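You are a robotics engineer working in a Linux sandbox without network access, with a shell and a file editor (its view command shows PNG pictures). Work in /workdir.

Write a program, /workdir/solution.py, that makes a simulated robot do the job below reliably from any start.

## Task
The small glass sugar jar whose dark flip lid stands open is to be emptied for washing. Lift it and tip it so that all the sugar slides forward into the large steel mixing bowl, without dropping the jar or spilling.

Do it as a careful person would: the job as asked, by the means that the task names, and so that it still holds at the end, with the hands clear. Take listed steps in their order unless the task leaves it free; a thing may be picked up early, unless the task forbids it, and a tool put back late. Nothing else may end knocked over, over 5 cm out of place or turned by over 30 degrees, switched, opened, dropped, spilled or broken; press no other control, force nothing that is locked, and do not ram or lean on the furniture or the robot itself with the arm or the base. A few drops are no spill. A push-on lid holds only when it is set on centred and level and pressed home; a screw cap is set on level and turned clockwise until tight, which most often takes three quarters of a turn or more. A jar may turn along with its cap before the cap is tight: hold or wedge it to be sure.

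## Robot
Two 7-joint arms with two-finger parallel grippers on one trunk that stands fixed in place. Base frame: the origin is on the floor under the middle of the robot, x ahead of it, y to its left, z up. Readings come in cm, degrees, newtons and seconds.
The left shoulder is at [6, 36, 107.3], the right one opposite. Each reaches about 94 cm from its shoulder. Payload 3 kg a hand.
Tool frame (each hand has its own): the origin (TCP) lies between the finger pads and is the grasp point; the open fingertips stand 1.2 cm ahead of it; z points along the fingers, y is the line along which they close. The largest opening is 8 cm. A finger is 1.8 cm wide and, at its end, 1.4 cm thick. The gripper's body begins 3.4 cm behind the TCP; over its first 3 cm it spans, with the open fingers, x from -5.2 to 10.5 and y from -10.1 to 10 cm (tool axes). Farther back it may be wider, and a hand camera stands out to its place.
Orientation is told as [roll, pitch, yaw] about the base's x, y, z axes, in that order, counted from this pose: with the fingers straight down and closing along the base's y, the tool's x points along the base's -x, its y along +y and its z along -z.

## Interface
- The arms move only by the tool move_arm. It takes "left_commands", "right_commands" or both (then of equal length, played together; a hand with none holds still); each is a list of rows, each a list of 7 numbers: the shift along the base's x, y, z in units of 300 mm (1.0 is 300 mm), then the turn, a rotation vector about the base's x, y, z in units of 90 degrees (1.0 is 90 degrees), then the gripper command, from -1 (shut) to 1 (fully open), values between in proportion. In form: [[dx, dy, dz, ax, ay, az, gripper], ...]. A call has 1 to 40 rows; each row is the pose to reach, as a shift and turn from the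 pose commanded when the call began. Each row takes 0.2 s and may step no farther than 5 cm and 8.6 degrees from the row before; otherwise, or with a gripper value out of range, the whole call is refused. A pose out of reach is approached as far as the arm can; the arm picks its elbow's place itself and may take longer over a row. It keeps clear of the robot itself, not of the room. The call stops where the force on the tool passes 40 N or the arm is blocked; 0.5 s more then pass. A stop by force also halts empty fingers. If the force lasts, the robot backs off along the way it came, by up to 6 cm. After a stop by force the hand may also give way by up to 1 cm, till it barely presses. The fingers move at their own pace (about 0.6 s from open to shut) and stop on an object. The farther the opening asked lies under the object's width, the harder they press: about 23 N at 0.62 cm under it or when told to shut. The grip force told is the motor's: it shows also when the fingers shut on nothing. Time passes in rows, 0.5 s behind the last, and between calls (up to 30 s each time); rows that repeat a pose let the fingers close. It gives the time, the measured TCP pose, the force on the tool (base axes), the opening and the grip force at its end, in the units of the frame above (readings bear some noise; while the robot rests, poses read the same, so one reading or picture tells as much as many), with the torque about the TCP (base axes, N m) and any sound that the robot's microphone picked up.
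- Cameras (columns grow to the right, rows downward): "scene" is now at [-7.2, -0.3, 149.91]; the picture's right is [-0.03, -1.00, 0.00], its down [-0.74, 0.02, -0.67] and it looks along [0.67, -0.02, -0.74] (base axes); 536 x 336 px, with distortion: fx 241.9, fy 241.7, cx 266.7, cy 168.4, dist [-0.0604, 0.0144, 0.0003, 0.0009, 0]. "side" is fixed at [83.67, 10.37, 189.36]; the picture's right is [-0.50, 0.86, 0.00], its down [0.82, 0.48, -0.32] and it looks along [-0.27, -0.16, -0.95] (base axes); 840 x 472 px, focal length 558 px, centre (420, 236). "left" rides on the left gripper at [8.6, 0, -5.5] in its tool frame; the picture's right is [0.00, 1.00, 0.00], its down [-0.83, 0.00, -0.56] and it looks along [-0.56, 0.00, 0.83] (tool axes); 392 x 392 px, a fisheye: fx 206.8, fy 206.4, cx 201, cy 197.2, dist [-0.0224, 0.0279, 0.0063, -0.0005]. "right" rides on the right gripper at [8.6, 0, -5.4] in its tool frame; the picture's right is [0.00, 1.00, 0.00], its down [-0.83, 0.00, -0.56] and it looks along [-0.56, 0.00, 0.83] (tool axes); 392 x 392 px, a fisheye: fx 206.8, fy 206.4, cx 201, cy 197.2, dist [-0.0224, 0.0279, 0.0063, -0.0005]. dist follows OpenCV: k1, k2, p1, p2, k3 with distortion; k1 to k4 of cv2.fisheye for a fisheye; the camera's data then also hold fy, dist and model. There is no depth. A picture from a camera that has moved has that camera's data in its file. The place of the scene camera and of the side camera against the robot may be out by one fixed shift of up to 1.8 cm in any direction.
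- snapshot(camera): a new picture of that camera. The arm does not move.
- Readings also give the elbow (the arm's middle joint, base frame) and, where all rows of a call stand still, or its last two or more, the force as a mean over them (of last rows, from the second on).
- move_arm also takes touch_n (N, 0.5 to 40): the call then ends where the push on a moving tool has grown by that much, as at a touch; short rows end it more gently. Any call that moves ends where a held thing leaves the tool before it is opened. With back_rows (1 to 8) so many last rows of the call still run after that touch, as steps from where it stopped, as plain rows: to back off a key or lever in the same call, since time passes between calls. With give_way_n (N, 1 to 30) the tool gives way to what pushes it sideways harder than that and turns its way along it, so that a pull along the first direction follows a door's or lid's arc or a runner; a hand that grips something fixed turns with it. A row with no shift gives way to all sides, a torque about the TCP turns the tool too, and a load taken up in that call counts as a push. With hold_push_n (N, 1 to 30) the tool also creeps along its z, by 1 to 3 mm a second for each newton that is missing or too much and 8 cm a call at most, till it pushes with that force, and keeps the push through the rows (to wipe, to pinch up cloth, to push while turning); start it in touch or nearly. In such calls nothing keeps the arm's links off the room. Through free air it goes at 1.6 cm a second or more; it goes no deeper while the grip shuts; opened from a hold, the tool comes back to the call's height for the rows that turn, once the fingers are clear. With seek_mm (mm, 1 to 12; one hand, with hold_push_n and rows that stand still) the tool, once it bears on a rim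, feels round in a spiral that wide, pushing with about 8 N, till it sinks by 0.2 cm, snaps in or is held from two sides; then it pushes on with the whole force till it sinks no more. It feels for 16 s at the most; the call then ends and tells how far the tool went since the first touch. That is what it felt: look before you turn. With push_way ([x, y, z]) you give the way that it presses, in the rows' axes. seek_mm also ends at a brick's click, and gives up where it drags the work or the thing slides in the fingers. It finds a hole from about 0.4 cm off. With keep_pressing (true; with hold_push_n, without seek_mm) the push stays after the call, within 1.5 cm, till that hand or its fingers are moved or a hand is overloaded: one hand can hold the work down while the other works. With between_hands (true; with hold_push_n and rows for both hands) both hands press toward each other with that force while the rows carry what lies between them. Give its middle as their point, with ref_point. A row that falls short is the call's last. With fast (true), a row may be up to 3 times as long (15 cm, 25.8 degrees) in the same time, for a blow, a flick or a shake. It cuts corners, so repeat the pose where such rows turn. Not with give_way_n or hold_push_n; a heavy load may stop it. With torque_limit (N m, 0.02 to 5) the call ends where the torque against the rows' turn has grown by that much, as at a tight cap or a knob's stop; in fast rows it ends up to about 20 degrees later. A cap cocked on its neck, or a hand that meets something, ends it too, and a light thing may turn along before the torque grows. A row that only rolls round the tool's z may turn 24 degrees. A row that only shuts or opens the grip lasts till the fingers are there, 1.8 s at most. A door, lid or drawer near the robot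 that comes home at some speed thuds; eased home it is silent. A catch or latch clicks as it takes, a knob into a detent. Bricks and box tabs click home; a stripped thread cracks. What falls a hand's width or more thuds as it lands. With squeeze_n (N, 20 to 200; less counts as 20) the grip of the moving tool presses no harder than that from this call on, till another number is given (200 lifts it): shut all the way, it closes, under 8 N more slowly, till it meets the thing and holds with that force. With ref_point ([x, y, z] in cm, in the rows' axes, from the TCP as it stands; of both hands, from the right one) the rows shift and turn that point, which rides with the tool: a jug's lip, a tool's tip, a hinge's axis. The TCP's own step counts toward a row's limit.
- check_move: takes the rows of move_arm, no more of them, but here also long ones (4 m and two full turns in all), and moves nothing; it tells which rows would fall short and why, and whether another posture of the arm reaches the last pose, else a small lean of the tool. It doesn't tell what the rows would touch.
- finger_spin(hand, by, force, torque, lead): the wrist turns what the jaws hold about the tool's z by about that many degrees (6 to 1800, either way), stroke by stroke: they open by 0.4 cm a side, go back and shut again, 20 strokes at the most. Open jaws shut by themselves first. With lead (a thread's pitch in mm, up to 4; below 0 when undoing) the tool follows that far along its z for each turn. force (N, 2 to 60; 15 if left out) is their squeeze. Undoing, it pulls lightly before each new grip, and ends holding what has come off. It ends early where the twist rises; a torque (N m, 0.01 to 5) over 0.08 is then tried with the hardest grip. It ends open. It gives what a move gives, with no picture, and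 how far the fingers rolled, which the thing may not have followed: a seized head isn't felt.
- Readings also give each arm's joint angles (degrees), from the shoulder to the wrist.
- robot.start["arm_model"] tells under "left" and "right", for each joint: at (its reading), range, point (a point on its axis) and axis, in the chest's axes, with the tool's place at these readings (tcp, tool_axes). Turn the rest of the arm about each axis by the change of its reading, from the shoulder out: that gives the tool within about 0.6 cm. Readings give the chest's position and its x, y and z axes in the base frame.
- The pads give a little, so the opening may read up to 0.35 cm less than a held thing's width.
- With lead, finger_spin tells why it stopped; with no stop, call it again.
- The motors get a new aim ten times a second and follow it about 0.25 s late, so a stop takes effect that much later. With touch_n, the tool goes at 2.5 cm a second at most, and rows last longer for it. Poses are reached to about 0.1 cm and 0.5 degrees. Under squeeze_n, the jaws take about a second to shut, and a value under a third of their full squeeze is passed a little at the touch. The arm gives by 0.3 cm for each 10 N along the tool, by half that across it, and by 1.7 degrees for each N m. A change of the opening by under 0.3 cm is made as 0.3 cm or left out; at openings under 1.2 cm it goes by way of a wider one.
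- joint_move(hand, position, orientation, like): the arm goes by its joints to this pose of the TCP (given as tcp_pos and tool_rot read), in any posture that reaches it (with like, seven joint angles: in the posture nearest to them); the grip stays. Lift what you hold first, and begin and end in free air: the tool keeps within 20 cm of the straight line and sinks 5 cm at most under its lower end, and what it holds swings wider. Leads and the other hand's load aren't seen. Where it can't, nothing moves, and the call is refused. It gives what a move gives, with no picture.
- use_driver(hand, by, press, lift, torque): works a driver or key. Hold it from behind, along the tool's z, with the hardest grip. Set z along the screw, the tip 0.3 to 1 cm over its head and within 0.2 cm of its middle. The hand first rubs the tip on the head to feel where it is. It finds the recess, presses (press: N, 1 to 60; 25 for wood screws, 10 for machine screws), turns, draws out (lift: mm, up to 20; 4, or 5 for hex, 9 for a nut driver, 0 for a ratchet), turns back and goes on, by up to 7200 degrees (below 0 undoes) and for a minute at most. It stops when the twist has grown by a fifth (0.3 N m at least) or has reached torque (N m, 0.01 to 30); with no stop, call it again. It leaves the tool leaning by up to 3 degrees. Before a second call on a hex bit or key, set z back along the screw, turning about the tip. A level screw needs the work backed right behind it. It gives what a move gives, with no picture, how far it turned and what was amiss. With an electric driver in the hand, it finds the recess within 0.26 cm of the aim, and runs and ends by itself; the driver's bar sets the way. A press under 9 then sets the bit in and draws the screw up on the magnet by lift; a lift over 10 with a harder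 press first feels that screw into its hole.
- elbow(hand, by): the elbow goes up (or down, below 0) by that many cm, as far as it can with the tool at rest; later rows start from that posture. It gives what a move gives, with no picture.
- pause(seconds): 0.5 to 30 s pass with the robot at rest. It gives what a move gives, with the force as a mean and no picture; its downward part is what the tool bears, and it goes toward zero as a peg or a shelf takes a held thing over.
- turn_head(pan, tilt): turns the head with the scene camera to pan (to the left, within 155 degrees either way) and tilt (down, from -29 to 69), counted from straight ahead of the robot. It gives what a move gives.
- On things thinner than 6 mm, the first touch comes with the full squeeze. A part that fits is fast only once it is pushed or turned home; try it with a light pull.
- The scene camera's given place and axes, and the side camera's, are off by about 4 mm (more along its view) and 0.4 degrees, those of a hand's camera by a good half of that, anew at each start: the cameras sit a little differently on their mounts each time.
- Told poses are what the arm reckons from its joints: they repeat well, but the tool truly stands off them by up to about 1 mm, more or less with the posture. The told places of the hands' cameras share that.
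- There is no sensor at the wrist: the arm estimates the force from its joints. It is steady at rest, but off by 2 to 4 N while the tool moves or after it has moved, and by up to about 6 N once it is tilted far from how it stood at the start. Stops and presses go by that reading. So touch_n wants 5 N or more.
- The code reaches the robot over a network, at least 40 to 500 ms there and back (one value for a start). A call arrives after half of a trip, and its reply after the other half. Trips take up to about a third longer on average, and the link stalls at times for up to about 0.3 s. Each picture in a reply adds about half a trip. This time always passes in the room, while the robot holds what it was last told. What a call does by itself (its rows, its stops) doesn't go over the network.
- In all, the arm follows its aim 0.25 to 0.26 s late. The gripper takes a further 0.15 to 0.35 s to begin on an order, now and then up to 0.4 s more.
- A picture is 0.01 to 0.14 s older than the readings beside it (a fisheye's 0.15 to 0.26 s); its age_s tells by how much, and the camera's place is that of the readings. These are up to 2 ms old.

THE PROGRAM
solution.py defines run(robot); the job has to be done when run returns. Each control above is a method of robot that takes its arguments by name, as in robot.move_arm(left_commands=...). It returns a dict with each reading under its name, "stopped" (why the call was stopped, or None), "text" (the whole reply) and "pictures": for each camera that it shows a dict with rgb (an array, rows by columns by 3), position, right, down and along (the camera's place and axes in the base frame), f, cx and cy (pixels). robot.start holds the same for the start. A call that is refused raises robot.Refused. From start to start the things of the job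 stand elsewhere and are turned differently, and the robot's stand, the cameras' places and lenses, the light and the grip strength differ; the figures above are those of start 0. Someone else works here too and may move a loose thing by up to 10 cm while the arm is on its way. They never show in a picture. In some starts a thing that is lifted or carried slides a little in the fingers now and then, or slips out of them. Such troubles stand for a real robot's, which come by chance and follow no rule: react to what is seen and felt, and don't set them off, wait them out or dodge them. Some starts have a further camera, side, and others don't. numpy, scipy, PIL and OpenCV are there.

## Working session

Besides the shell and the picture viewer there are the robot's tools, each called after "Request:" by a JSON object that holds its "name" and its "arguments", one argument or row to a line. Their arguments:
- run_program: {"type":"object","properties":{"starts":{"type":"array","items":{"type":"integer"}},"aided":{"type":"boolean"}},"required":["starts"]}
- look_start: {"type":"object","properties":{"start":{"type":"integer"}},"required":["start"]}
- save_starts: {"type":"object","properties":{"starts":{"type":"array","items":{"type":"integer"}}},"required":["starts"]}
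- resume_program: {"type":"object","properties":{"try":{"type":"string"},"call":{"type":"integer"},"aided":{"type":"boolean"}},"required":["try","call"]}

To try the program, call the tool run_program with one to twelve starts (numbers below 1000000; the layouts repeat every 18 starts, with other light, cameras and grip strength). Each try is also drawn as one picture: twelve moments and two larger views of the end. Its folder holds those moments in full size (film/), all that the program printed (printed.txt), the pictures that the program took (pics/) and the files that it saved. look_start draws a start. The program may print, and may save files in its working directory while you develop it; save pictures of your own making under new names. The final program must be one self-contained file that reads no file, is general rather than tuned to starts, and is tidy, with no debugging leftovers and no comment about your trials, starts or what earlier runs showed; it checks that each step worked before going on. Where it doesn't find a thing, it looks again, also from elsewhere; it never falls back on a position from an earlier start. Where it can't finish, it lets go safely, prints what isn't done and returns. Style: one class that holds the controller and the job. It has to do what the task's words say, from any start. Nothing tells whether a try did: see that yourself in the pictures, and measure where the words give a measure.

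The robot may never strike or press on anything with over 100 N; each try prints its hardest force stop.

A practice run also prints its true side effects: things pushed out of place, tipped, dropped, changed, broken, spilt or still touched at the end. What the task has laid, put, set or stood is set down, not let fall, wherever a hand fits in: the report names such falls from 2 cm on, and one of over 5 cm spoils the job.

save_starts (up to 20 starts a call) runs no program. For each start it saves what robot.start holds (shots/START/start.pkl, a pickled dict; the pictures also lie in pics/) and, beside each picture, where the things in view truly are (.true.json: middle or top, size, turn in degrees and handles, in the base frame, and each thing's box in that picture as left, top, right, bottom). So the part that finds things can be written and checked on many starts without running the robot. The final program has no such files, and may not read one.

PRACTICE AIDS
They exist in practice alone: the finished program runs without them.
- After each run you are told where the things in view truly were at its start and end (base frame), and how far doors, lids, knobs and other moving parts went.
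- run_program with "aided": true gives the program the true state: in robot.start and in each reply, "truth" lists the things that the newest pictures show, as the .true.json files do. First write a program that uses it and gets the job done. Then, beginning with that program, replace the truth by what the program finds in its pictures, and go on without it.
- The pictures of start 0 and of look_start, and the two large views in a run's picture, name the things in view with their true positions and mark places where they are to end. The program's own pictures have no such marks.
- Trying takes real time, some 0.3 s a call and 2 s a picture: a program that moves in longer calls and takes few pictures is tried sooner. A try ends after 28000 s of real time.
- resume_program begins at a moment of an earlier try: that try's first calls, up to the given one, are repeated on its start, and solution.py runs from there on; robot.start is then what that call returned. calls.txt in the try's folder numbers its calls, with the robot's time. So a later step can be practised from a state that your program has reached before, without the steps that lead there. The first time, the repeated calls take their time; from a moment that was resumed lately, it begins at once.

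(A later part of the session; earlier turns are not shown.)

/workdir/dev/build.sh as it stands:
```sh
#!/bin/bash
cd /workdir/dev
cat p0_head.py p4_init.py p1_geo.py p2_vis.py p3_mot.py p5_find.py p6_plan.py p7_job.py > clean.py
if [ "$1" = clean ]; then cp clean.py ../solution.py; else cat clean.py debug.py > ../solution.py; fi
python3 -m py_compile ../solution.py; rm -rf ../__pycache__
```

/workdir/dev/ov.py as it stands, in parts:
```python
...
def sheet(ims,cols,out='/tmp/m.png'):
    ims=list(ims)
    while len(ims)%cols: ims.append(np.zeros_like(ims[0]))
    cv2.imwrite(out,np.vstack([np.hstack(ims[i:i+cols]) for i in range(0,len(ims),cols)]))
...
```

```bash
cd /workdir/dev; cat p7_job.py debug.py ov.py summ.py t_tri.py
```

```text
    # --------------------------------------------------------------------- job

    def gripping(self, width):
        return width[0] < self.opening(self.hand) < width[1]

    def feel_down(self, pose):
        """Lowers the held jar to a little under this pose, or till the counter bears it."""
        for _ in range(2):
            self.move(self.hand, (pose[0] - 0.8 * UP, pose[1]), step=0.3, touch_n=7)
            if self.aim[self.hand][0][2] < pose[0][2] + 0.4:
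                return

    def let_go(self, gap):
        """Opens the fingers and draws them straight back off the jar."""
        self.set_gap(self.hand, gap)
        position, axes = self.aim[self.hand]
        self.move(self.hand, (position - 8 * axes[:, 2], axes), step=1.5)

    def turn_jar(self):
        """Pinches the collar and turns the jar till its handle can be taken."""
        hand, plan = self.hand, self.plan_turn()
        if plan is None:
            raise self.Trouble("neither the handle nor the collar of the jar can be reached")
        side, spot, angle, posture = plan
        self.gap[hand] = 3.0
        if not (self.travel(hand, self.pinch_path(self.jar, side)[0], posture, exact=True)
                and self.jar_stays()
                and self.move(hand, self.pinch_path(self.jar, side)[1]) and self.jar_stays()):
            return
        _, near, pinch = self.pinch_path(self.jar, side)
        if self.move(hand, near) and self.move(hand, pinch, step=0.6, touch_n=8):
            self.set_gap(hand, 0.0)
        if self.gripping(PINCH_WIDTH):
            lift, shift, *turn = self.turn_path(side, np.r_[spot[:2], self.counter], angle)
            if self.move(hand, lift, step=0.4) and self.move(hand, shift, step=1.5):
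                self.move(hand, *turn)
            position, axes = self.aim[hand]
            if self.gripping(PINCH_WIDTH):
                self.feel_down((np.r_[position[:2], pinch[0][2]], axes))
            yaw = self.bearing(axes[:, 2])
            self.jar = np.r_[(position - PINCH_RADIUS * self.way(yaw + 90 * side))[:2], self.counter, yaw]
        self.let_go(3.0)

    def holds_jar(self):
        """Measures how the jar sits in the fingers and tells whether it is held well."""
        slip, score = self.fit_slip(self.look(self.hand))
        if score >= LID_SEEN:
            self.slip = slip
        return score >= LID_SEEN and self.gripping(HANDLE_WIDTH) and slip[0] < MOST_NOD

    def take_handle(self, skew, posture):
        """Takes the jar by its handle and tells whether it is in the fingers."""
        hand = self.hand
        self.gap[hand] = 4.5
        if not (self.travel(hand, self.handle_path(self.jar, skew)[0], posture, exact=True)
                and self.jar_stays()
                and self.move(hand, self.handle_path(self.jar, skew)[1]) and self.jar_stays()):
            return False
        _, _, entry, grip = self.handle_path(self.jar, skew)
        if not self.move(hand, (entry[0] + 2.5 * UP, entry[1]), step=1.5):
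            return False
        if not self.move(hand, entry, step=0.4, touch_n=7):
            self.move(hand, self.shifted(hand, 0.4 * UP))
        grip_at = np.r_[grip[0][:2], self.aim[hand][0][2]]
        back = self.way(self.jar[3] + skew)
        if (grip_at[2] < grip[0][2] + 1.5
                and self.move(hand, (grip_at + 1.2 * back, grip[1]), step=0.5, touch_n=10)):
            self.set_gap(hand, 2.3)
            if self.move(hand, (grip_at - 0.5 * back, grip[1]), step=0.4, touch_n=12):
                self.set_gap(hand, 0.0)
                if self.holds_jar():
                    return True
        self.let_go(4.5)
        return False

    def carry(self, *poses, step=1.8, angle=4.0):
        """Moves the held jar and tells whether it got there, still well held."""
        arrived = self.move(self.hand, *poses, step=step, angle=angle)
        return self.holds_jar() and arrived

    def tip(self, plan, goal, angle=5.0):
        """Tips the held jar over the bowl, from the tilt that it has to the goal."""
        axes = self.aim[self.hand][1] @ self.in_hand(self.slip)[1]
        tilt = np.degrees(np.arccos(np.clip(axes[2, 2], -1, 1)))
        tilts = np.linspace(tilt, goal, int(abs(goal - tilt) / angle) + 2)[1:]
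        return self.carry(*(self.pour_pose(t, *plan) for t in tilts), step=2.5, angle=angle + 1)

    def empty_over_bowl(self):
        """Brings the held jar over the bowl, tips it till it is empty and rights it again."""
        for _ in range(4):
            self.find_bowl()
            plan = self.plan_pour()
            if plan is None:
                raise self.Trouble("the bowl is out of reach")
            if not self.carry(self.pour_pose(0, *plan)):
                return
            if self.find_bowl() > 1.5:
                continue
            try:
                if not self.tip(plan, 40):
                    return
                if self.find_bowl() > 2:
                    continue
                if self.tip(plan, 80, angle=3.0) and self.tip(plan, FULL_TILT, angle=2.5):
                    self.call("pause", seconds=2.0)
                    self.emptied = True
                return
            finally:
                self.tip(plan, 0)

    def put_back(self, home, way_up):
        """Stands the jar where it was taken from and lets go of it."""
        hand = self.hand
        lower = [pose for pose in way_up[::-1] if pose[0][2] < self.aim[hand][0][2] + 6]
        if self.aim[hand][0][2] > home[0][2] + 6:
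            self.carry(lower[0])
        yaw = self.bearing(-home[1][:, 2])
        toe = np.array([-FOOT_RADIUS, 0, 0]) - HANDLE_POINT
        anchor = home[0] + self.turn(UP * yaw) @ toe
        arc = [(anchor - self.turn(UP * yaw) @ self.turn([0, -nod, 0]) @ (toe - self.sag * UP), home[1])
               for nod in np.linspace(max(self.slip[0] - self.first_slip[0], 0), 0, 5)]
        if self.aim[hand][0][2] > arc[0][0][2] + 1.5:
            self.move(hand, (arc[0][0] + 1.5 * UP, home[1]), step=1.5, angle=4.0)
        self.move(hand, *arc, step=0.4, touch_n=12)
        self.feel_down(arc[-1])
        self.let_go(4.5)

    @property
    def sag(self):
        return max(self.slip[1] - self.first_slip[1], 0)

    def pour(self):
        """Lifts the held jar, empties it into the bowl and puts it back."""
        home, self.first_slip = self.aim[self.hand], self.slip
        from_bowl = (self.jar[:3] - self.bowl) * (1, 1, 0)
        away = from_bowl * max(0, (BOWL_RADIUS + 7) / np.linalg.norm(from_bowl) - 1)
        way_up = [(home[0] + 2 * UP, home[1]), (home[0] + away + (BOWL_HEIGHT + 4) * UP, home[1])]
        try:
            if self.carry(way_up[0], step=0.5) and self.carry(way_up[1], step=1.5):
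                self.empty_over_bowl()
        finally:
            self.put_back(home, way_up)

    def work(self):
        start = self.robot.start["pictures"]
        cameras = [self.prepare(start[hand], self.opening(hand)) for hand in ("right", "left")]
        self.survey([cameras + [self.prepare(start["scene"])]])
        if self.jar[1] > self.bowl[1]:
            self.hand, self.watcher = "left", "right"
        self.watch_bowl(close=True)
        self.watch_bowl()
        for _ in range(8):
            self.inspect_jar()
            if self.emptied:
                self.watch_bowl(close=True)
                return
            self.find_bowl()
            plan = self.plan_handle_grip(self.jar)
            if plan is None:
                self.turn_jar()
            elif self.take_handle(*plan):
                self.pour()
        raise self.Trouble("the jar could not be emptied")

    def run(self):
        try:
            self.work()
            print("Done: the sugar is in the bowl and the empty jar stands on the counter.")
        except (self.Trouble, self.robot.Refused) as reason:
            print("Not done:", reason)


def run(robot):
    SugarJob(robot).run()


import pickle, time, traceback, inspect
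WEAK=False
class Dbg(SugarJob):
    def __init__(self, robot):
        self.f=open('log.txt','w'); self.truth={}; self.shots=[]; self.n=0
        np.set_printoptions(precision=1,suppress=True,linewidth=200)
        super().__init__(robot); self.note(robot.start)
    def log(self,*a): print(*a,file=self.f,flush=True)
    def note(self,r):
        self.now={t['name']:t for t in r.get('truth',[])}; self.truth.update(self.now)
    def tjar(self):
        t=self.truth.get('glass sugar jar')
        if t and 'yaw' in t: return np.r_[np.array(t['centre'])-1.65*self.way(t['yaw'])-4.5*UP,t['yaw']],t.get('tilt')
        return None,None
    def who(self): return '<'.join(f.function for f in inspect.stack(0)[2:7] if f.function not in('call','look','move','<lambda>','<genexpr>','run','work','wrapper','<module>'))[:44]
    def call(self,control,**k):
        self.n+=1
        if WEAK and control=='move_arm': k['squeeze_n']=20
        try: r=super().call(control,**k)
        except self.robot.Refused as e:
            self.log(self.n,'REFUSED',control,e); raise
        self.note(r) if r.get('pictures') else None
        if control in('move_arm','joint_move','pause'):
            h=k.get('hand') or ('left' if 'left_commands' in k else 'right' if 'right_commands' in k else self.hand)
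            snd=[l for l in r['text'].split('\n') if 'sound' in l or 'far as' in l or 'hear' in l]
            self.log(self.n,r['t'],control[:5],h[0],self.who(),np.array(r[h+'_tcp_pos']),'F',r[h+'_wrist_force'],'o',r[h+'_opening'],r[h+'_finger_force'],'q',np.round(r[h+'_joint angles']).astype(int),'STOP '+r['stopped'][:110] if r['stopped'] else '',*snd)
        elif control=='check_move': self.log(self.n,'check',r['text'][:120])
        return r
    def look(self,name):
        c=super().look(name); T,tilt=self.tjar()
        self.shots.append(dict(n=self.n,name=name,who=self.who(),cam={k:v for k,v in c.items() if k not in('grey','clear')},truth=dict(self.truth),seen=list(self.now),opening=self.opening(name) if name in self.arms else None,jar=self.jar,bowl=self.bowl,slip=self.slip,aim=dict(self.aim),tool=self.measured(self.hand),emptied=self.emptied,counter=self.counter))
        return c
    def fit_slip(self,cam):
        r=super().fit_slip(cam); t=self.truth.get('glass sugar jar'); p,R=self.measured(self.hand); q,B=self.in_hand(r[0]); A=R@B
        self.log('   ## slip',r[0],'%.2f'%r[1],'open',self.opening(self.hand),*(('true-model centre',(np.array(t['centre'])-(p+R@q+A@[1.65,0,4.5]))@A,'tilt true',t.get('tilt'),'model %.0f'%np.degrees(np.arccos(np.clip(A[2,2],-1,1))),'lid',self.truth.get('sugar jar lid',{}).get('now'),'' if 'glass sugar jar' in self.now else 'OLD') if t else ()))
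        return r
    def fit_jar(self,cams,place,free_height=False):
        p,s=super().fit_jar(cams,place,free_height); T,tilt=self.tjar()
        e=None
        if T is not None: e=p-T; e[3]=self.wrap(e[3]); e[:3]=e[:3]@self.turn(UP*T[3])
        self.log('   fit_jar',self.who(),len(cams),p,'%.2f'%s,'err(r,s,z,yaw)',e); return p,s
    def fit_bowl(self,*a,**k):
        p,s=super().fit_bowl(*a,**k); t=self.truth.get('steel mixing bowl')
        self.log('   fit_bowl',p,'%.2f'%s,'err',None if not t else p-t['centre']-6.2*UP); return p,s
    def plan_turn(self):
        t=time.process_time(); r=super().plan_turn(); self.log('   plan_turn',r,'%.1fs'%(time.process_time()-t)); return r
    def plan_pour(self):
        r=super().plan_pour(); self.log('   plan_pour',r); return r
def run(robot):
    J=Dbg(robot)
    try: J.run()
    except Exception: J.log(traceback.format_exc()); raise
    finally: pickle.dump(J.shots,open('shots.pkl','wb'))
import pickle,sys,numpy as np,cv2
from clean import *
def load(run): return pickle.load(open(f'/workdir/runs/{run}/shots.pkl','rb'))
def job():
    import types
    st=pickle.load(open('/workdir/shots/0/start.pkl','rb'))
    return SugarJob(types.SimpleNamespace(start=st))
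def tbowl(s): return np.array(s['truth']['steel mixing bowl']['centre'])+6.2*UP
def crop(J,cam,pts,size=400,draw=(),gam=0.8,pad=1.4):
    o=J.project(cam,pts); c=(o.min(0)+o.max(0))/2; z=size/(pad*np.ptp(o,axis=0).max())
    M=np.c_[np.eye(2)*z,size/2-z*c]
    im=cv2.warpAffine(cam['rgb'],M,(size,size),flags=cv2.INTER_CUBIC)[...,::-1]
    im=np.ascontiguousarray((255*(im/255.)**gam).astype(np.uint8))
    for P,col in draw:
        for u in J.project(cam,P)*z+size/2-z*c: cv2.circle(im,(int(u[0]),int(u[1])),1,col,-1)
    return im
def sheet(ims,cols,out='/tmp/m.png'):
    ims=list(ims)
    while len(ims)%cols: ims.append(np.zeros_like(ims[0]))
    cv2.imwrite(out,np.vstack([np.hstack(ims[i:i+cols]) for i in range(0,len(ims),cols)]))
def label(im,t): cv2.putText(im,t,(3,14),0,0.45,(0,255,255),1); return im
def tpose(J,s):
    t=s['truth']['glass sugar jar']; A=J.turn(UP*t['yaw'])@J.turn([0,-t['tilt'],0]); return np.array(t['centre'])-A@[1.65,0,4.5],A
def ba(runs,size=300):
    J=job(); ims=[]
    for run in runs:
        S=load(run)
        ins=[s for s in S if 'inspect_jar' in s['who'] and 'watch' not in s['who'] and 'overv' not in s['who']]
        bw=[s for s in S if s['who'].startswith('view_from<watch_bowl') or s['who'].startswith('view_from<look_into')]
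        for s in (ins[0],ins[-1]):
            j=s['jar']; P=j[:3]+np.vstack([J.ring(7,0),J.ring(7,15)])
            ims.append(label(crop(J,J.prepare(s['cam'],s['opening']),P,size,pad=1.0),run))
        for s in (bw[0],bw[-1]):
            ims.append(crop(J,J.prepare(s['cam'],s['opening']),s['bowl']+J.ring(13,0),size,pad=1.1))
    return ims
import sys,re,glob
for d in sys.argv[1:]:
    L=open(d+'/log.txt').read().split('\n')
    N=[float(m.group(1)) for l in L for m in [re.search(r' o [\d.]+ ([\d.]+) q',l)] if m]
    sl=[(float(m.group(1)),float(m.group(2)),float(m.group(3))) for l in L for m in [re.search(r'## slip \[ *(-?[\d.]+) +(-?[\d.]+).*?\] ([\d.]+)',l)] if m]
    pl=[re.sub(r'np.float64|[ ()]','',l.split('plan_pour')[1]) for l in L if 'plan_pour' in l]
    js=[float(re.search(r'\] (-?[\d.]+) err',l).group(1)) for l in L if re.search(r'fit_jar jar_stays\S* 1 ',l)]
    bs=[float(re.search(r'\] (-?[\d.]+) err',l).group(1)) for l in L if 'fit_bowl' in l]
    print(d.split('/')[-1],'N%.0f'%max(N),'nod',[round(s[0]) for s in sl],'slide %.1f..%.1f'%(min(s[1] for s in sl),max(s[1] for s in sl)) if sl else '','min lid %.2f'%min(s[2] for s in sl) if sl else '','jar %.2f'%min(js or [9]),'bowl %.2f'%min(bs),'pour',pl,'turns',sum('plan_turn' in l for l in L))
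    for l in L:
        if 'REFUS' in l or 'Traceback' in l or 'NOTE' in l or ('STOP' in l and 'feel_down' not in l) or 'sound' in l or 'hear' in l or 'far as' in l: print('     ',re.sub(r' F \[.*?\]| q \[.*?\]','',l)[:230])
from ov import *
import sys
J=job(); np.set_printoptions(precision=1,suppress=True)
def tri(cams,places):
    A=np.zeros((3,3)); b=np.zeros(3)
    for c,p in zip(cams,places):
        d=p[:3]+9*UP-c['position']; d/=np.linalg.norm(d); M=np.eye(3)-np.outer(d,d); A+=M; b+=M@c['position']
    return np.linalg.solve(A,b)-9*UP
for run in sys.argv[1:]:
    S=load(run); cams=[]
    for s in S:
        if 'inspect_jar' in s['who'] and s['name']=='right' and 'overv' not in s['who']: cams=[]; places=[]; J.counter=s['counter']
        elif not s['who'].startswith('jar_stays'): continue
        cam=J.prepare(s['cam'],s['opening']); P,A=tpose(J,s); T=np.r_[P,s['truth']['glass sugar jar']['yaw']]
        err=lambda p:np.r_[(p[:3]-P)@A,J.wrap(p[3]-T[3])]
        if not cams:
            p,sc=J.best_jar([cam],J.around(P,6)); cams=[cam]; places=[p]; cur=p; print(run,'inspect',err(p),'%.2f'%sc); continue
        p,sc=J.fit_jar([cam],cur); cams.append(cam); places.append(p)
        t=np.r_[tri(cams,places),p[3]]
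        q,sq=J.fit_jar(cams[::-1],t,free_height=True); cur=q
        print('   ',s['who'][10:],'single',err(p),'%.2f'%sc,'tri',err(t),'joint',err(q),'%.2f'%sq)
```

```bash
cd /workdir/dev; python3 -c "from ov import *; sheet(ba(['010_start%d'%k for k in (1,2,3,5,6)]),4,'/tmp/m1.png'); sheet(ba(['010_start%d'%k for k in (8,9,10,11,13)]),4,'/tmp/m2.png')"; ./build.sh
```

```text
(no output)
```

View /tmp/m1.png

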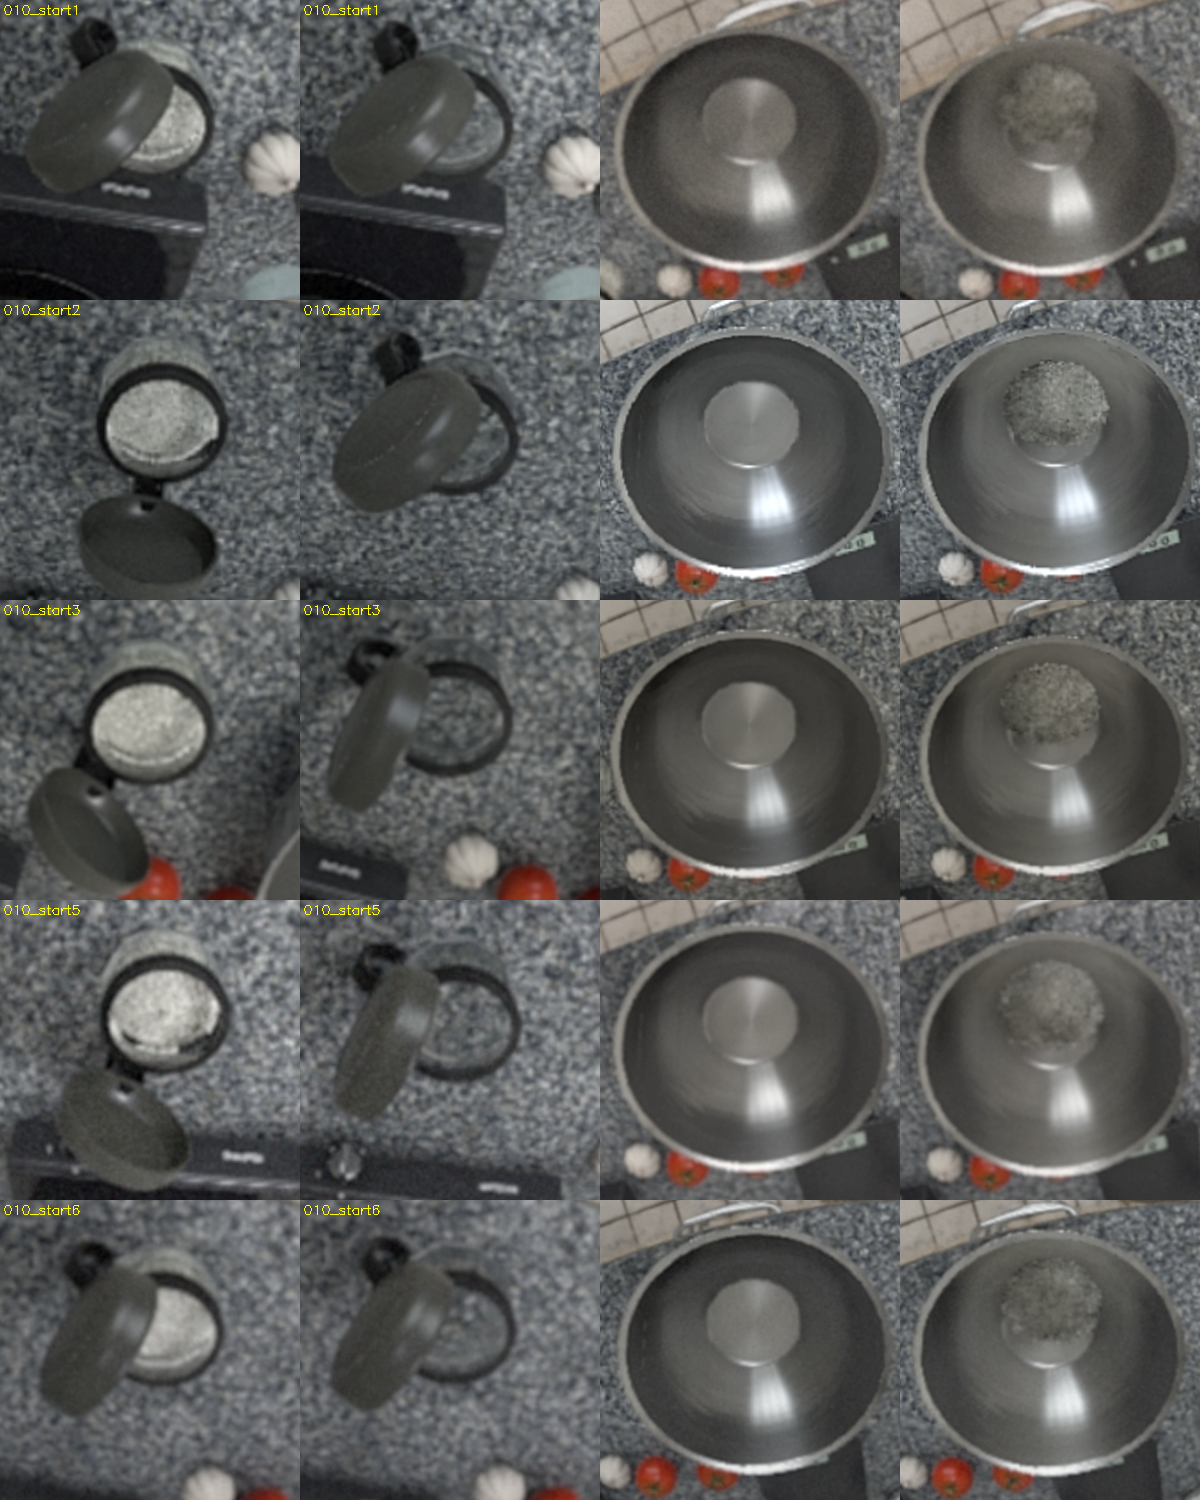

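View /tmp/m2.png

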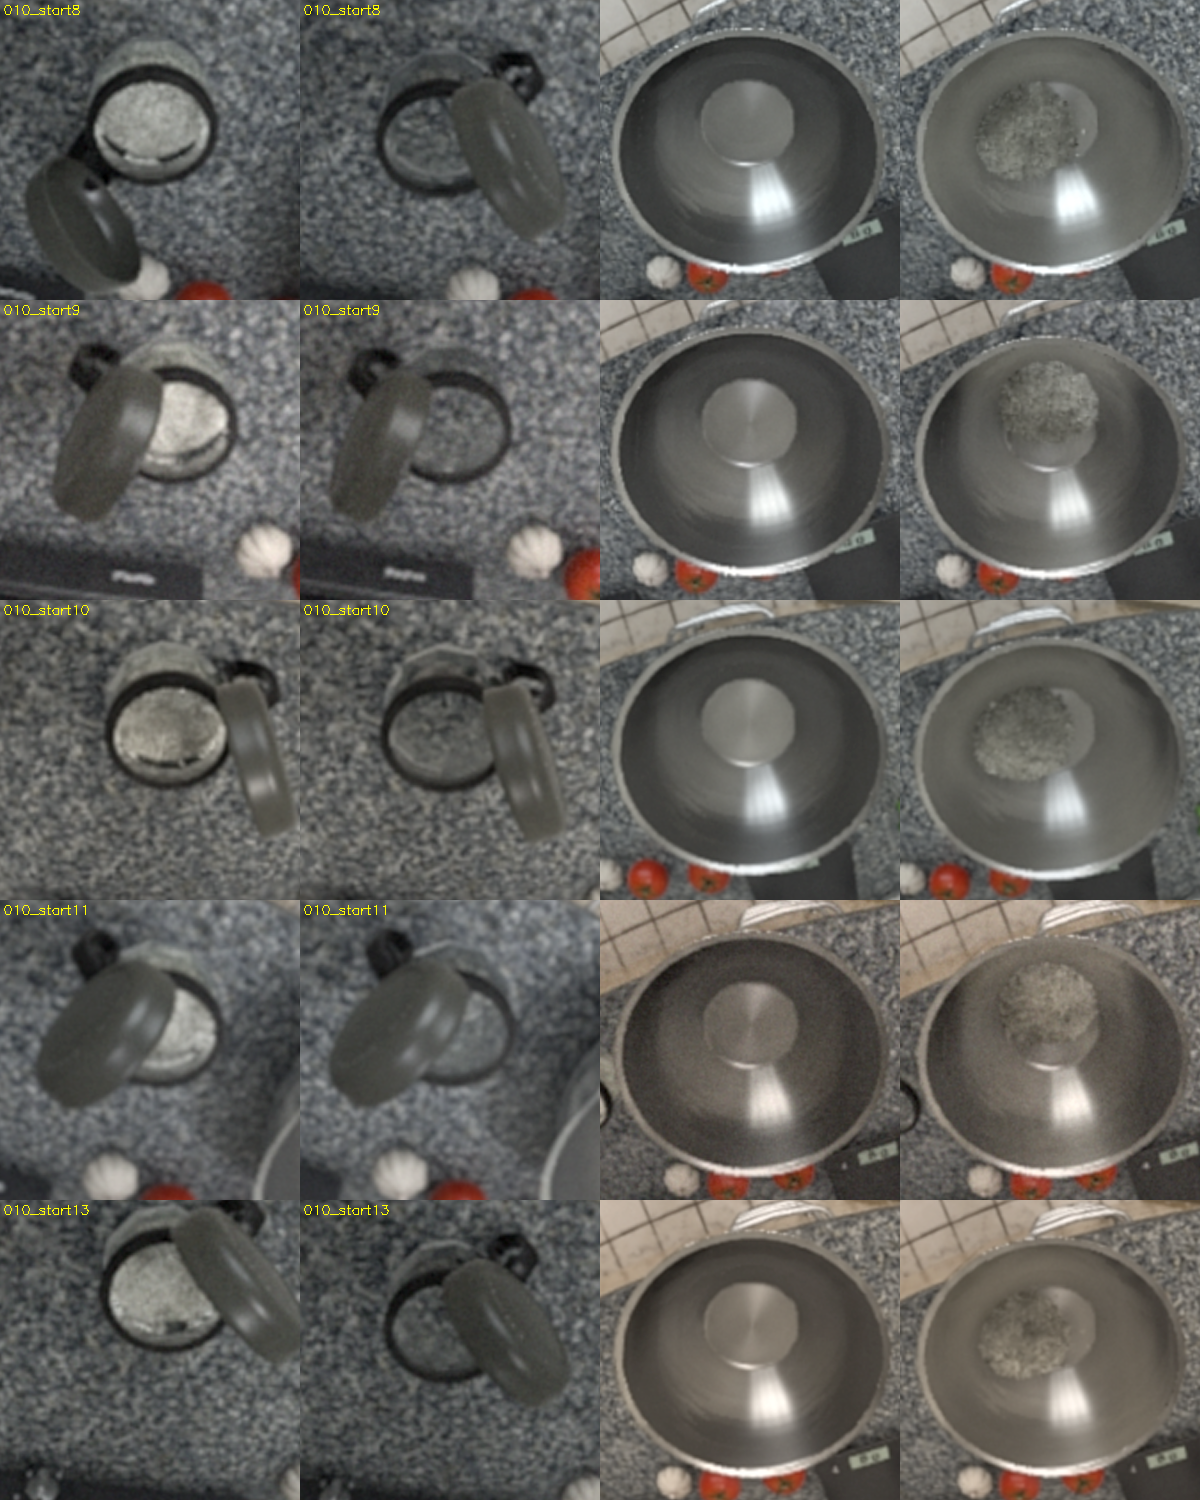

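Request:
{"name": "run_program", "arguments": {
  "starts": [14,15,16,17,18,19,20,21,22,23,24,25],
  "aided": true
}}

```text
start 14: the program ran to its end; ended at 145 s after 78 calls; force stops 0; side effects: none; picture: runs/011_start14/film.png
truly, at the start (base frame, cm): glass sugar jar middle [75.7, -8.8, 84.5], turned 12.0 degrees; steel mixing bowl middle [77.0, 18.0, 86.2], turned -90.0 degrees; sugar jar lid middle [79.2, -8.0, 92.9], turned to 85.0 degrees (shut 0.0, open 85.0)
truly, at the end (base frame, cm): glass sugar jar middle [73.7, -13.0, 84.5], turned -106.0 degrees; steel mixing bowl middle [77.0, 18.0, 86.2], turned -90.0 degrees; sugar jar lid middle [72.7, -16.4, 92.9], turned to 84.6 degrees (shut 0.0, open 85.0); garlic bulb middle [93.5, -3.5, 82.6], turned -70.0 degrees; tomato middle [95.2, 3.8, 82.6]; induction plate heat dial middle [96.4, -31.0, 83.7], turned to 210.0 degrees (shut 210.0, open 0.0); tomato middle [95.6, 13.7, 82.6]
truly, parts that move: sugar jar lid turns from 0 (shut) to 85 (open) degrees: 85 at the start, 84.5 to 85 on the way, 84.6 at the end; induction plate heat dial turns from 210 (shut) to 0 (open) degrees: 210 at the start, 210 to 210 on the way, 210 at the end; kitchen scale tare button slides from 0 (shut) to 2 (open) mm: -0 at the start, -0 to -0 on the way, -0 at the end; top drawer slides from 0 (shut) to 475 (open) mm: 0 at the start, 0 to 0 on the way, 0 at the end; dial turns from 0 (shut) to 355 (open) degrees: 0 at the start, 0 to 0 on the way, 0 at the end; left pan cupboard door turns from 0 (shut) to 108 (open) degrees: 0 at the start, 0 to 0 on the way, 0 at the end
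Done: the sugar is in the bowl and the empty jar stands on the counter.

start 15: the program ran to its end; ended at 108 s after 58 calls; force stops 0; side effects: none; picture: runs/011_start15/film.png
truly, at the start (base frame, cm): glass sugar jar middle [88.0, -30.6, 84.5], turned 158.0 degrees; steel mixing bowl middle [77.0, 18.0, 86.2], turned -90.0 degrees; sugar jar lid middle [84.6, -29.3, 92.9], turned to 85.0 degrees (shut 0.0, open 85.0)
truly, at the end (base frame, cm): glass sugar jar middle [88.7, -30.9, 84.5], turned 155.0 degrees; steel mixing bowl middle [77.0, 18.0, 86.2], turned -90.0 degrees; sugar jar lid middle [85.5, -29.4, 92.9], turned to 84.6 degrees (shut 0.0, open 85.0); induction plate heat dial middle [96.4, -31.0, 83.7], turned to 210.0 degrees (shut 210.0, open 0.0); ginger root middle [93.5, -48.0, 81.1], turned -10.0 degrees; dial middle [95.0, -56.0, 84.8], turned to 0.0 degrees (shut 0.0, open 355.0); wok middle [116.7, -27.8, 93.1], turned -82.0 degrees; kitchen timer middle [95.0, -56.0, 81.7], turned -100.0 degrees; pepper mill's head middle [105.0, -60.0, 94.7], turned to 0.0 degrees (shut 0.0, open 360.0); induction plate middle [114.0, -23.0, 83.2], turned -90.0 degrees; garlic bulb middle [93.5, -3.5, 82.6], turned -70.0 degrees; pepper mill middle [105.0, -60.0, 86.1], turned -90.0 degrees; tomato middle [95.6, 13.7, 82.6]; tomato middle [95.2, 3.8, 82.6]; small sauce bowl middle [94.5, -67.0, 82.5], turned -120.0 degrees; kitchen scale tare button middle [97.8, 21.4, 81.9], slid to -0.0 (shut 0.0, open 0.2)
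truly, parts that move: sugar jar lid turns from 0 (shut) to 85 (open) degrees: 85 at the start, 84.5 to 85 on the way, 84.6 at the end; kitchen scale tare button slides from 0 (shut) to 2 (open) mm: -0 at the start, -0 to -0 on the way, -0 at the end; induction plate heat dial turns from 210 (shut) to 0 (open) degrees: 210 at the start, 210 to 210 on the way, 210 at the end; dial turns from 0 (shut) to 355 (open) degrees: 0 at the start, 0 to 0 on the way, 0 at the end; pepper mill's head turns from 0 (shut) to 360 (open) degrees: 0 at the start, 0 to 0 on the way, 0 at the end; top drawer slides from 0 (shut) to 475 (open) mm: 0 at the start, 0 to 0 on the way, 0 at the end
Done: the sugar is in the bowl and the empty jar stands on the counter.

start 16: the program ran to its end; ended at 93 s after 58 calls; force stops 0; side effects: none; picture: runs/011_start16/film.png
truly, at the start (base frame, cm): glass sugar jar middle [69.5, -8.9, 84.5], turned -113.0 degrees; steel mixing bowl middle [68.4, 29.7, 86.2], turned -90.0 degrees; sugar jar lid middle [68.0, -12.2, 92.9], turned to 85.0 degrees (shut 0.0, open 85.0)
truly, at the end (base frame, cm): glass sugar jar middle [69.3, -8.7, 84.5], turned -112.0 degrees; steel mixing bowl middle [68.4, 29.7, 86.2], turned -90.0 degrees; sugar jar lid middle [68.0, -12.0, 92.9], turned to 84.6 degrees (shut 0.0, open 85.0); garlic bulb middle [88.5, -3.5, 82.6], turned -70.0 degrees; tomato middle [90.2, 3.8, 82.6]; induction plate heat dial middle [91.4, -31.0, 83.7], turned to 210.0 degrees (shut 210.0, open 0.0); tomato middle [90.6, 13.7, 82.6]
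truly, parts that move: sugar jar lid turns from 0 (shut) to 85 (open) degrees: 85 at the start, 84.5 to 85 on the way, 84.6 at the end; induction plate heat dial turns from 210 (shut) to 0 (open) degrees: 210 at the start, 210 to 210 on the way, 210 at the end; dial turns from 0 (shut) to 355 (open) degrees: 0 at the start, 0 to 0 on the way, 0 at the end; left pan cupboard door turns from 0 (shut) to 108 (open) degrees: 0 at the start, 0 to 0 on the way, 0 at the end; top drawer slides from 0 (shut) to 475 (open) mm: 0 at the start, 0 to 0 on the way, 0 at the end; kitchen scale tare button slides from 0 (shut) to 2 (open) mm: -0 at the start, -0 to -0 on the way, -0 at the end
Done: the sugar is in the bowl and the empty jar stands on the counter.

start 17: the program ran to its end; ended at 100 s after 56 calls; force stops 0; side effects: none; picture: runs/011_start17/film.png
truly, at the start (base frame, cm): glass sugar jar middle [82.9, -23.1, 84.5], turned -146.0 degrees; steel mixing bowl middle [75.2, 7.5, 86.2], turned -91.0 degrees; sugar jar lid middle [79.9, -25.1, 92.9], turned to 85.0 degrees (shut 0.0, open 85.0)
truly, at the end (base frame, cm): glass sugar jar middle [83.5, -22.6, 84.5], turned -145.0 degrees; steel mixing bowl middle [75.2, 7.5, 86.2], turned -91.0 degrees; sugar jar lid middle [80.6, -24.7, 92.9], turned to 84.4 degrees (shut 0.0, open 85.0); induction plate heat dial middle [96.4, -36.0, 83.7], turned to 210.0 degrees (shut 210.0, open 0.0); garlic bulb middle [93.5, -8.5, 82.6], turned -70.0 degrees; tomato middle [95.2, -1.2, 82.6]; wok middle [116.7, -32.8, 93.1], turned -82.0 degrees; induction plate middle [114.0, -28.0, 83.2], turned -90.0 degrees; ginger root middle [93.5, -53.0, 81.1], turned -10.0 degrees; tomato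 middle [95.6, 8.7, 82.6]; measuring jug middle [110.5, 0.5, 87.2], turned 110.0 degrees
truly, parts that move: sugar jar lid turns from 0 (shut) to 85 (open) degrees: 85 at the start, 84.4 to 85 on the way, 84.4 at the end; induction plate heat dial turns from 210 (shut) to 0 (open) degrees: 210 at the start, 210 to 210 on the way, 210 at the end; dial turns from 0 (shut) to 355 (open) degrees: 0 at the start, 0 to 0 on the way, 0 at the end; left pan cupboard door turns from 0 (shut) to 108 (open) degrees: 0 at the start, 0 to 0 on the way, 0 at the end; kitchen scale tare button slides from 0 (shut) to 2 (open) mm: -0 at the start, -0 to -0 on the way, -0 at the end; top drawer slides from 0 (shut) to 475 (open) mm: 0 at the start, 0 to 0 on the way, 0 at the end
Done: the sugar is in the bowl and the empty jar stands on the counter.

start 18: the program ran to its end; ended at 144 s after 77 calls; force stops 0; side effects: none; picture: runs/011_start18/film.png
truly, at the start (base frame, cm): glass sugar jar middle [85.9, -16.3, 84.5], turned 6.0 degrees; steel mixing bowl middle [75.0, 17.2, 86.2], turned -2.0 degrees
truly, at the end (base frame, cm): glass sugar jar middle [77.1, -21.2, 84.5], turned -112.0 degrees; steel mixing bowl middle [75.0, 17.2, 86.2], turned -2.0 degrees; sugar jar lid middle [75.8, -24.5, 92.9], turned to 84.5 degrees (shut 0.0, open 85.0); induction plate heat dial middle [96.4, -31.0, 83.7], turned to 210.0 degrees (shut 210.0, open 0.0); garlic bulb middle [93.5, -3.5, 82.6], turned -70.0 degrees; tomato middle [95.2, 3.8, 82.6]; ginger root middle [93.5, -48.0, 81.1], turned -10.0 degrees
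truly, parts that move: sugar jar lid turns from 0 (shut) to 85 (open) degrees: 85 at the start, 84.4 to 85 on the way, 84.5 at the end; induction plate heat dial turns from 210 (shut) to 0 (open) degrees: 210 at the start, 210 to 210 on the way, 210 at the end; dial turns from 0 (shut) to 355 (open) degrees: 0 at the start, 0 to 0 on the way, 0 at the end; pepper mill's head turns from 0 (shut) to 360 (open) degrees: 0 at the start, 0 to 0 on the way, 0 at the end; left pan cupboard door turns from 0 (shut) to 108 (open) degrees: 0 at the start, 0 to 0 on the way, 0 at the end; top drawer slides from 0 (shut) to 475 (open) mm: 0 at the start, 0 to 0 on the way, 0 at the end; kitchen scale tare button slides from 0 (shut) to 2 (open) mm: -0 at the start, -0 to -0 on the way, -0 at the end
Done: the sugar is in the bowl and the empty jar stands on the counter.

start 19: the program ran to its end; ended at 100 s after 57 calls; force stops 0; side effects: none; picture: runs/011_start19/film.png
truly, at the start (base frame, cm): glass sugar jar middle [82.7, -21.6, 84.5], turned -133.0 degrees; steel mixing bowl middle [68.9, 12.0, 86.2], turned 87.0 degrees; sugar jar lid middle [80.2, -24.3, 92.9], turned to 85.0 degrees (shut 0.0, open 85.0)
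truly, at the end (base frame, cm): glass sugar jar middle [82.9, -21.7, 84.5], turned -134.0 degrees; steel mixing bowl middle [68.9, 12.0, 86.2], turned 87.0 degrees; sugar jar lid middle [80.4, -24.3, 92.9], turned to 84.4 degrees (shut 0.0, open 85.0); garlic bulb middle [88.5, -8.5, 82.6], turned -70.0 degrees; induction plate heat dial middle [91.4, -36.0, 83.7], turned to 210.0 degrees (shut 210.0, open 0.0); tomato middle [90.2, -1.2, 82.6]; wok middle [111.7, -32.8, 93.1], turned -82.0 degrees; induction plate middle [109.0, -28.0, 83.2], turned -90.0 degrees; measuring jug middle [105.5, 0.5, 87.2], turned 110.0 degrees; tomato middle [90.6, 8.7, 82.6]; ginger root middle [88.5, -53.0, 81.1], turned -10.0 degrees
truly, parts that move: sugar jar lid turns from 0 (shut) to 85 (open) degrees: 85 at the start, 84.4 to 85 on the way, 84.4 at the end; induction plate heat dial turns from 210 (shut) to 0 (open) degrees: 210 at the start, 210 to 210 on the way, 210 at the end; dial turns from 0 (shut) to 355 (open) degrees: 0 at the start, 0 to 0 on the way, 0 at the end; pepper mill's head turns from 0 (shut) to 360 (open) degrees: 0 at the start, 0 to 0 on the way, 0 at the end; kitchen scale tare button slides from 0 (shut) to 2 (open) mm: -0 at the start, -0 to -0 on the way, -0 at the end; top drawer slides from 0 (shut) to 475 (open) mm: 0 at the start, 0 to 0 on the way, 0 at the end
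Done: the sugar is in the bowl and the empty jar stands on the counter.

start 20: the program ran to its end; ended at 159 s after 77 calls; force stops 0; side effects: none; picture: runs/011_start20/film.png
truly, at the start (base frame, cm): glass sugar jar middle [72.4, -27.0, 84.5], turned -4.0 degrees; steel mixing bowl middle [77.0, 13.0, 86.2], turned -90.0 degrees
truly, at the end (base frame, cm): glass sugar jar middle [70.9, -26.8, 84.5], turned -135.0 degrees; steel mixing bowl middle [77.0, 13.0, 86.2], turned -90.0 degrees; sugar jar lid middle [68.4, -29.4, 92.9], turned to 84.5 degrees (shut 0.0, open 85.0); induction plate heat dial middle [96.4, -36.0, 83.7], turned to 210.0 degrees (shut 210.0, open 0.0); garlic bulb middle [93.5, -8.5, 82.6], turned -70.0 degrees; tomato middle [95.6, 8.7, 82.6]
truly, parts that move: sugar jar lid turns from 0 (shut) to 85 (open) degrees: 85 at the start, 84.4 to 85 on the way, 84.5 at the end; induction plate heat dial turns from 210 (shut) to 0 (open) degrees: 210 at the start, 210 to 210 on the way, 210 at the end; dial turns from 0 (shut) to 355 (open) degrees: 0 at the start, 0 to 0 on the way, 0 at the end; left pan cupboard door turns from 0 (shut) to 108 (open) degrees: 0 at the start, 0 to 0 on the way, 0 at the end; kitchen scale tare button slides from 0 (shut) to 2 (open) mm: -0 at the start, -0 to -0 on the way, -0 at the end; top drawer slides from 0 (shut) to 475 (open) mm: 0 at the start, 0 to 0 on the way, 0 at the end
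Done: the sugar is in the bowl and the empty jar stands on the counter.

start 21: the program ran to its end; ended at 132 s after 77 calls; force stops 0; side effects: none; picture: runs/011_start21/film.png
truly, at the start (base frame, cm): glass sugar jar middle [73.0, -5.6, 84.5], turned -21.0 degrees; steel mixing bowl middle [72.0, 18.0, 86.2], turned -90.0 degrees; sugar jar lid middle [76.4, -6.9, 92.9], turned to 85.0 degrees (shut 0.0, open 85.0)
truly, at the end (base frame, cm): glass sugar jar middle [67.3, -12.8, 84.5], turned -123.0 degrees; steel mixing bowl middle [72.0, 18.0, 86.2], turned -90.0 degrees; sugar jar lid middle [65.3, -15.8, 92.9], turned to 84.6 degrees (shut 0.0, open 85.0); garlic bulb middle [88.5, -3.5, 82.6], turned -70.0 degrees; tomato middle [90.2, 3.8, 82.6]; induction plate heat dial middle [91.4, -31.0, 83.7], turned to 210.0 degrees (shut 210.0, open 0.0); tomato middle [90.6, 13.7, 82.6]
truly, parts that move: sugar jar lid turns from 0 (shut) to 85 (open) degrees: 85 at the start, 84.3 to 85 on the way, 84.6 at the end; induction plate heat dial turns from 210 (shut) to 0 (open) degrees: 210 at the start, 210 to 210 on the way, 210 at the end; top drawer slides from 0 (shut) to 475 (open) mm: 0 at the start, 0 to 0 on the way, 0 at the end; dial turns from 0 (shut) to 355 (open) degrees: 0 at the start, 0 to 0 on the way, 0 at the end; left pan cupboard door turns from 0 (shut) to 108 (open) degrees: 0 at the start, 0 to 0 on the way, 0 at the end; kitchen scale tare button slides from 0 (shut) to 2 (open) mm: -0 at the start, -0 to -0 on the way, -0 at the end
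Done: the sugar is in the bowl and the empty jar stands on the counter.

start 22: the program ran to its end; ended at 102 s after 57 calls; force stops 0; side effects: none; picture: runs/011_start22/film.png
truly, at the start (base frame, cm): glass sugar jar middle [91.5, -35.8, 84.5], turned -114.0 degrees; steel mixing bowl middle [78.9, 14.2, 86.2], turned -89.0 degrees
truly, at the end (base frame, cm): glass sugar jar middle [92.0, -35.2, 84.5], turned -114.0 degrees; steel mixing bowl middle [78.9, 14.2, 86.2], turned -89.0 degrees; sugar jar lid middle [90.6, -38.4, 92.9], turned to 84.5 degrees (shut 0.0, open 85.0); induction plate heat dial middle [101.4, -36.0, 83.7], turned to 210.0 degrees (shut 210.0, open 0.0); ginger root middle [98.5, -53.0, 81.1], turned -10.0 degrees; dial middle [100.0, -61.0, 84.8], turned to 0.0 degrees (shut 0.0, open 355.0); garlic bulb middle [98.5, -8.5, 82.6], turned -70.0 degrees; wok middle [121.7, -32.8, 93.1], turned -82.0 degrees; kitchen timer middle [100.0, -61.0, 81.7], turned -100.0 degrees; pepper mill's head middle [110.0, -65.0, 94.7], turned to 0.0 degrees (shut 0.0, open 360.0); induction plate middle [119.0, -28.0, 83.2], turned -90.0 degrees; tomato middle [100.2, -1.2, 82.6]
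truly, parts that move: sugar jar lid turns from 0 (shut) to 85 (open) degrees: 85 at the start, 84.4 to 85 on the way, 84.5 at the end; induction plate heat dial turns from 210 (shut) to 0 (open) degrees: 210 at the start, 210 to 210 on the way, 210 at the end; dial turns from 0 (shut) to 355 (open) degrees: 0 at the start, 0 to 0 on the way, 0 at the end; pepper mill's head turns from 0 (shut) to 360 (open) degrees: 0 at the start, 0 to 0 on the way, 0 at the end; rice cooker heat dial turns from 210 (shut) to 0 (open) degrees: 210 at the start, 210 to 210 on the way, 210 at the end; kitchen scale tare button slides from 0 (shut) to 2 (open) mm: -0 at the start, -0 to -0 on the way, -0 at the end; top drawer slides from 0 (shut) to 475 (open) mm: 0 at the start, 0 to 0 on the way, 0 at the end
Done: the sugar is in the bowl and the empty jar stands on the counter.

start 23: the program ran to its end; ended at 204 s after 137 calls; force stops 0; side effects: none; picture: runs/011_start23/film.png
truly, at the start (base frame, cm): glass sugar jar middle [83.3, -26.2, 84.5], turned -25.0 degrees; steel mixing bowl middle [77.0, 18.0, 86.2], turned -90.0 degrees; sugar jar lid middle [86.6, -27.7, 92.9], turned to 85.0 degrees (shut 0.0, open 85.0)
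truly, at the end (base frame, cm): glass sugar jar middle [75.2, -21.9, 84.5], turned -109.0 degrees; steel mixing bowl middle [77.0, 18.0, 86.2], turned -90.0 degrees; sugar jar lid middle [74.0, -25.3, 92.9], turned to 84.6 degrees (shut 0.0, open 85.0); induction plate heat dial middle [96.4, -31.0, 83.7], turned to 210.0 degrees (shut 210.0, open 0.0); ginger root middle [93.5, -48.0, 81.1], turned -10.0 degrees; dial middle [95.0, -56.0, 84.8], turned to 0.0 degrees (shut 0.0, open 355.0); kitchen timer middle [95.0, -56.0, 81.7], turned -100.0 degrees; garlic bulb middle [93.5, -3.5, 82.6], turned -70.0 degrees; pepper mill middle [105.0, -60.0, 86.1], turned -90.0 degrees; tomato middle [95.2, 3.8, 82.6]; pepper mill's head middle [105.0, -60.0, 94.7], turned to 0.0 degrees (shut 0.0, open 360.0); induction plate middle [114.0, -23.0, 83.2], turned -90.0 degrees
truly, parts that move: sugar jar lid turns from 0 (shut) to 85 (open) degrees: 85 at the start, 84.5 to 85 on the way, 84.6 at the end; induction plate heat dial turns from 210 (shut) to 0 (open) degrees: 210 at the start, 210 to 210 on the way, 210 at the end; dial turns from 0 (shut) to 355 (open) degrees: 0 at the start, 0 to 0 on the way, 0 at the end; pepper mill's head turns from 0 (shut) to 360 (open) degrees: 0 at the start, 0 to 0 on the way, 0 at the end; left pan cupboard door turns from 0 (shut) to 108 (open) degrees: 0 at the start, 0 to 0 on the way, 0 at the end; kitchen scale tare button slides from 0 (shut) to 2 (open) mm: -0 at the start, -0 to -0 on the way, -0 at the end; top drawer slides from 0 (shut) to 475 (open) mm: 0 at the start, 0 to 0 on the way, 0 at the end
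Not done: the jar could not be emptied

start 24: the program ran to its end; ended at 104 s after 58 calls; force stops 0; side effects: none; picture: runs/011_start24/film.png
truly, at the start (base frame, cm): glass sugar jar middle [76.9, -20.4, 84.5], turned -117.0 degrees; steel mixing bowl middle [80.7, 18.7, 86.2], turned 90.0 degrees; sugar jar lid middle [75.2, -23.6, 92.9], turned to 85.0 degrees (shut 0.0, open 85.0)
truly, at the end (base frame, cm): glass sugar jar middle [76.7, -20.3, 84.5], turned -119.0 degrees; steel mixing bowl middle [80.7, 18.7, 86.2], turned 90.0 degrees; sugar jar lid middle [75.0, -23.4, 92.9], turned to 84.6 degrees (shut 0.0, open 85.0); garlic bulb middle [98.5, -8.5, 82.6], turned -70.0 degrees; induction plate heat dial middle [101.4, -36.0, 83.7], turned to 210.0 degrees (shut 210.0, open 0.0); tomato middle [100.2, -1.2, 82.6]
truly, parts that move: sugar jar lid turns from 0 (shut) to 85 (open) degrees: 85 at the start, 84.5 to 85 on the way, 84.6 at the end; induction plate heat dial turns from 210 (shut) to 0 (open) degrees: 210 at the start, 210 to 210 on the way, 210 at the end; dial turns from 0 (shut) to 355 (open) degrees: 0 at the start, 0 to 0 on the way, 0 at the end; left pan cupboard door turns from 0 (shut) to 108 (open) degrees: 0 at the start, 0 to 0 on the way, 0 at the end; top drawer slides from 0 (shut) to 475 (open) mm: 0 at the start, 0 to 0 on the way, 0 at the end; kitchen scale tare button slides from 0 (shut) to 2 (open) mm: -0 at the start, -0 to -0 on the way, -0 at the end
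Done: the sugar is in the bowl and the empty jar stands on the counter.

start 25: the program ran to its end; ended at 114 s after 57 calls; force stops 0; side effects: none; picture: runs/011_start25/film.png
truly, at the start (base frame, cm): glass sugar jar middle [69.3, -20.6, 84.5], turned 142.0 degrees; steel mixing bowl middle [77.0, 8.0, 86.2], turned -90.0 degrees; sugar jar lid middle [66.5, -18.4, 92.9], turned to 85.0 degrees (shut 0.0, open 85.0)
truly, at the end (base frame, cm): glass sugar jar middle [69.9, -20.9, 84.5], turned 140.0 degrees; steel mixing bowl middle [77.0, 8.0, 86.2], turned -90.0 degrees; sugar jar lid middle [67.1, -18.6, 92.9], turned to 84.4 degrees (shut 0.0, open 85.0); garlic bulb middle [93.5, -13.5, 82.6], turned -70.0 degrees; tomato middle [95.2, -6.2, 82.6]; induction plate heat dial middle [96.3, -41.0, 83.7], turned to 210.0 degrees (shut 210.0, open 0.0); tomato middle [95.6, 3.7, 82.6]
truly, parts that move: sugar jar lid turns from 0 (shut) to 85 (open) degrees: 85 at the start, 84.4 to 85 on the way, 84.4 at the end; induction plate heat dial turns from 210 (shut) to 0 (open) degrees: 210 at the start, 210 to 210 on the way, 210 at the end; top drawer slides from 0 (shut) to 475 (open) mm: 0 at the start, 0 to 0 on the way, 0 at the end; kitchen scale tare button slides from 0 (shut) to 2 (open) mm: -0 at the start, -0 to -0 on the way, -0 at the end; left pan cupboard door turns from 0 (shut) to 108 (open) degrees: 0 at the start, 0 to 0 on the way, 0 at the end
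Done: the sugar is in the bowl and the empty jar stands on the counter.
```

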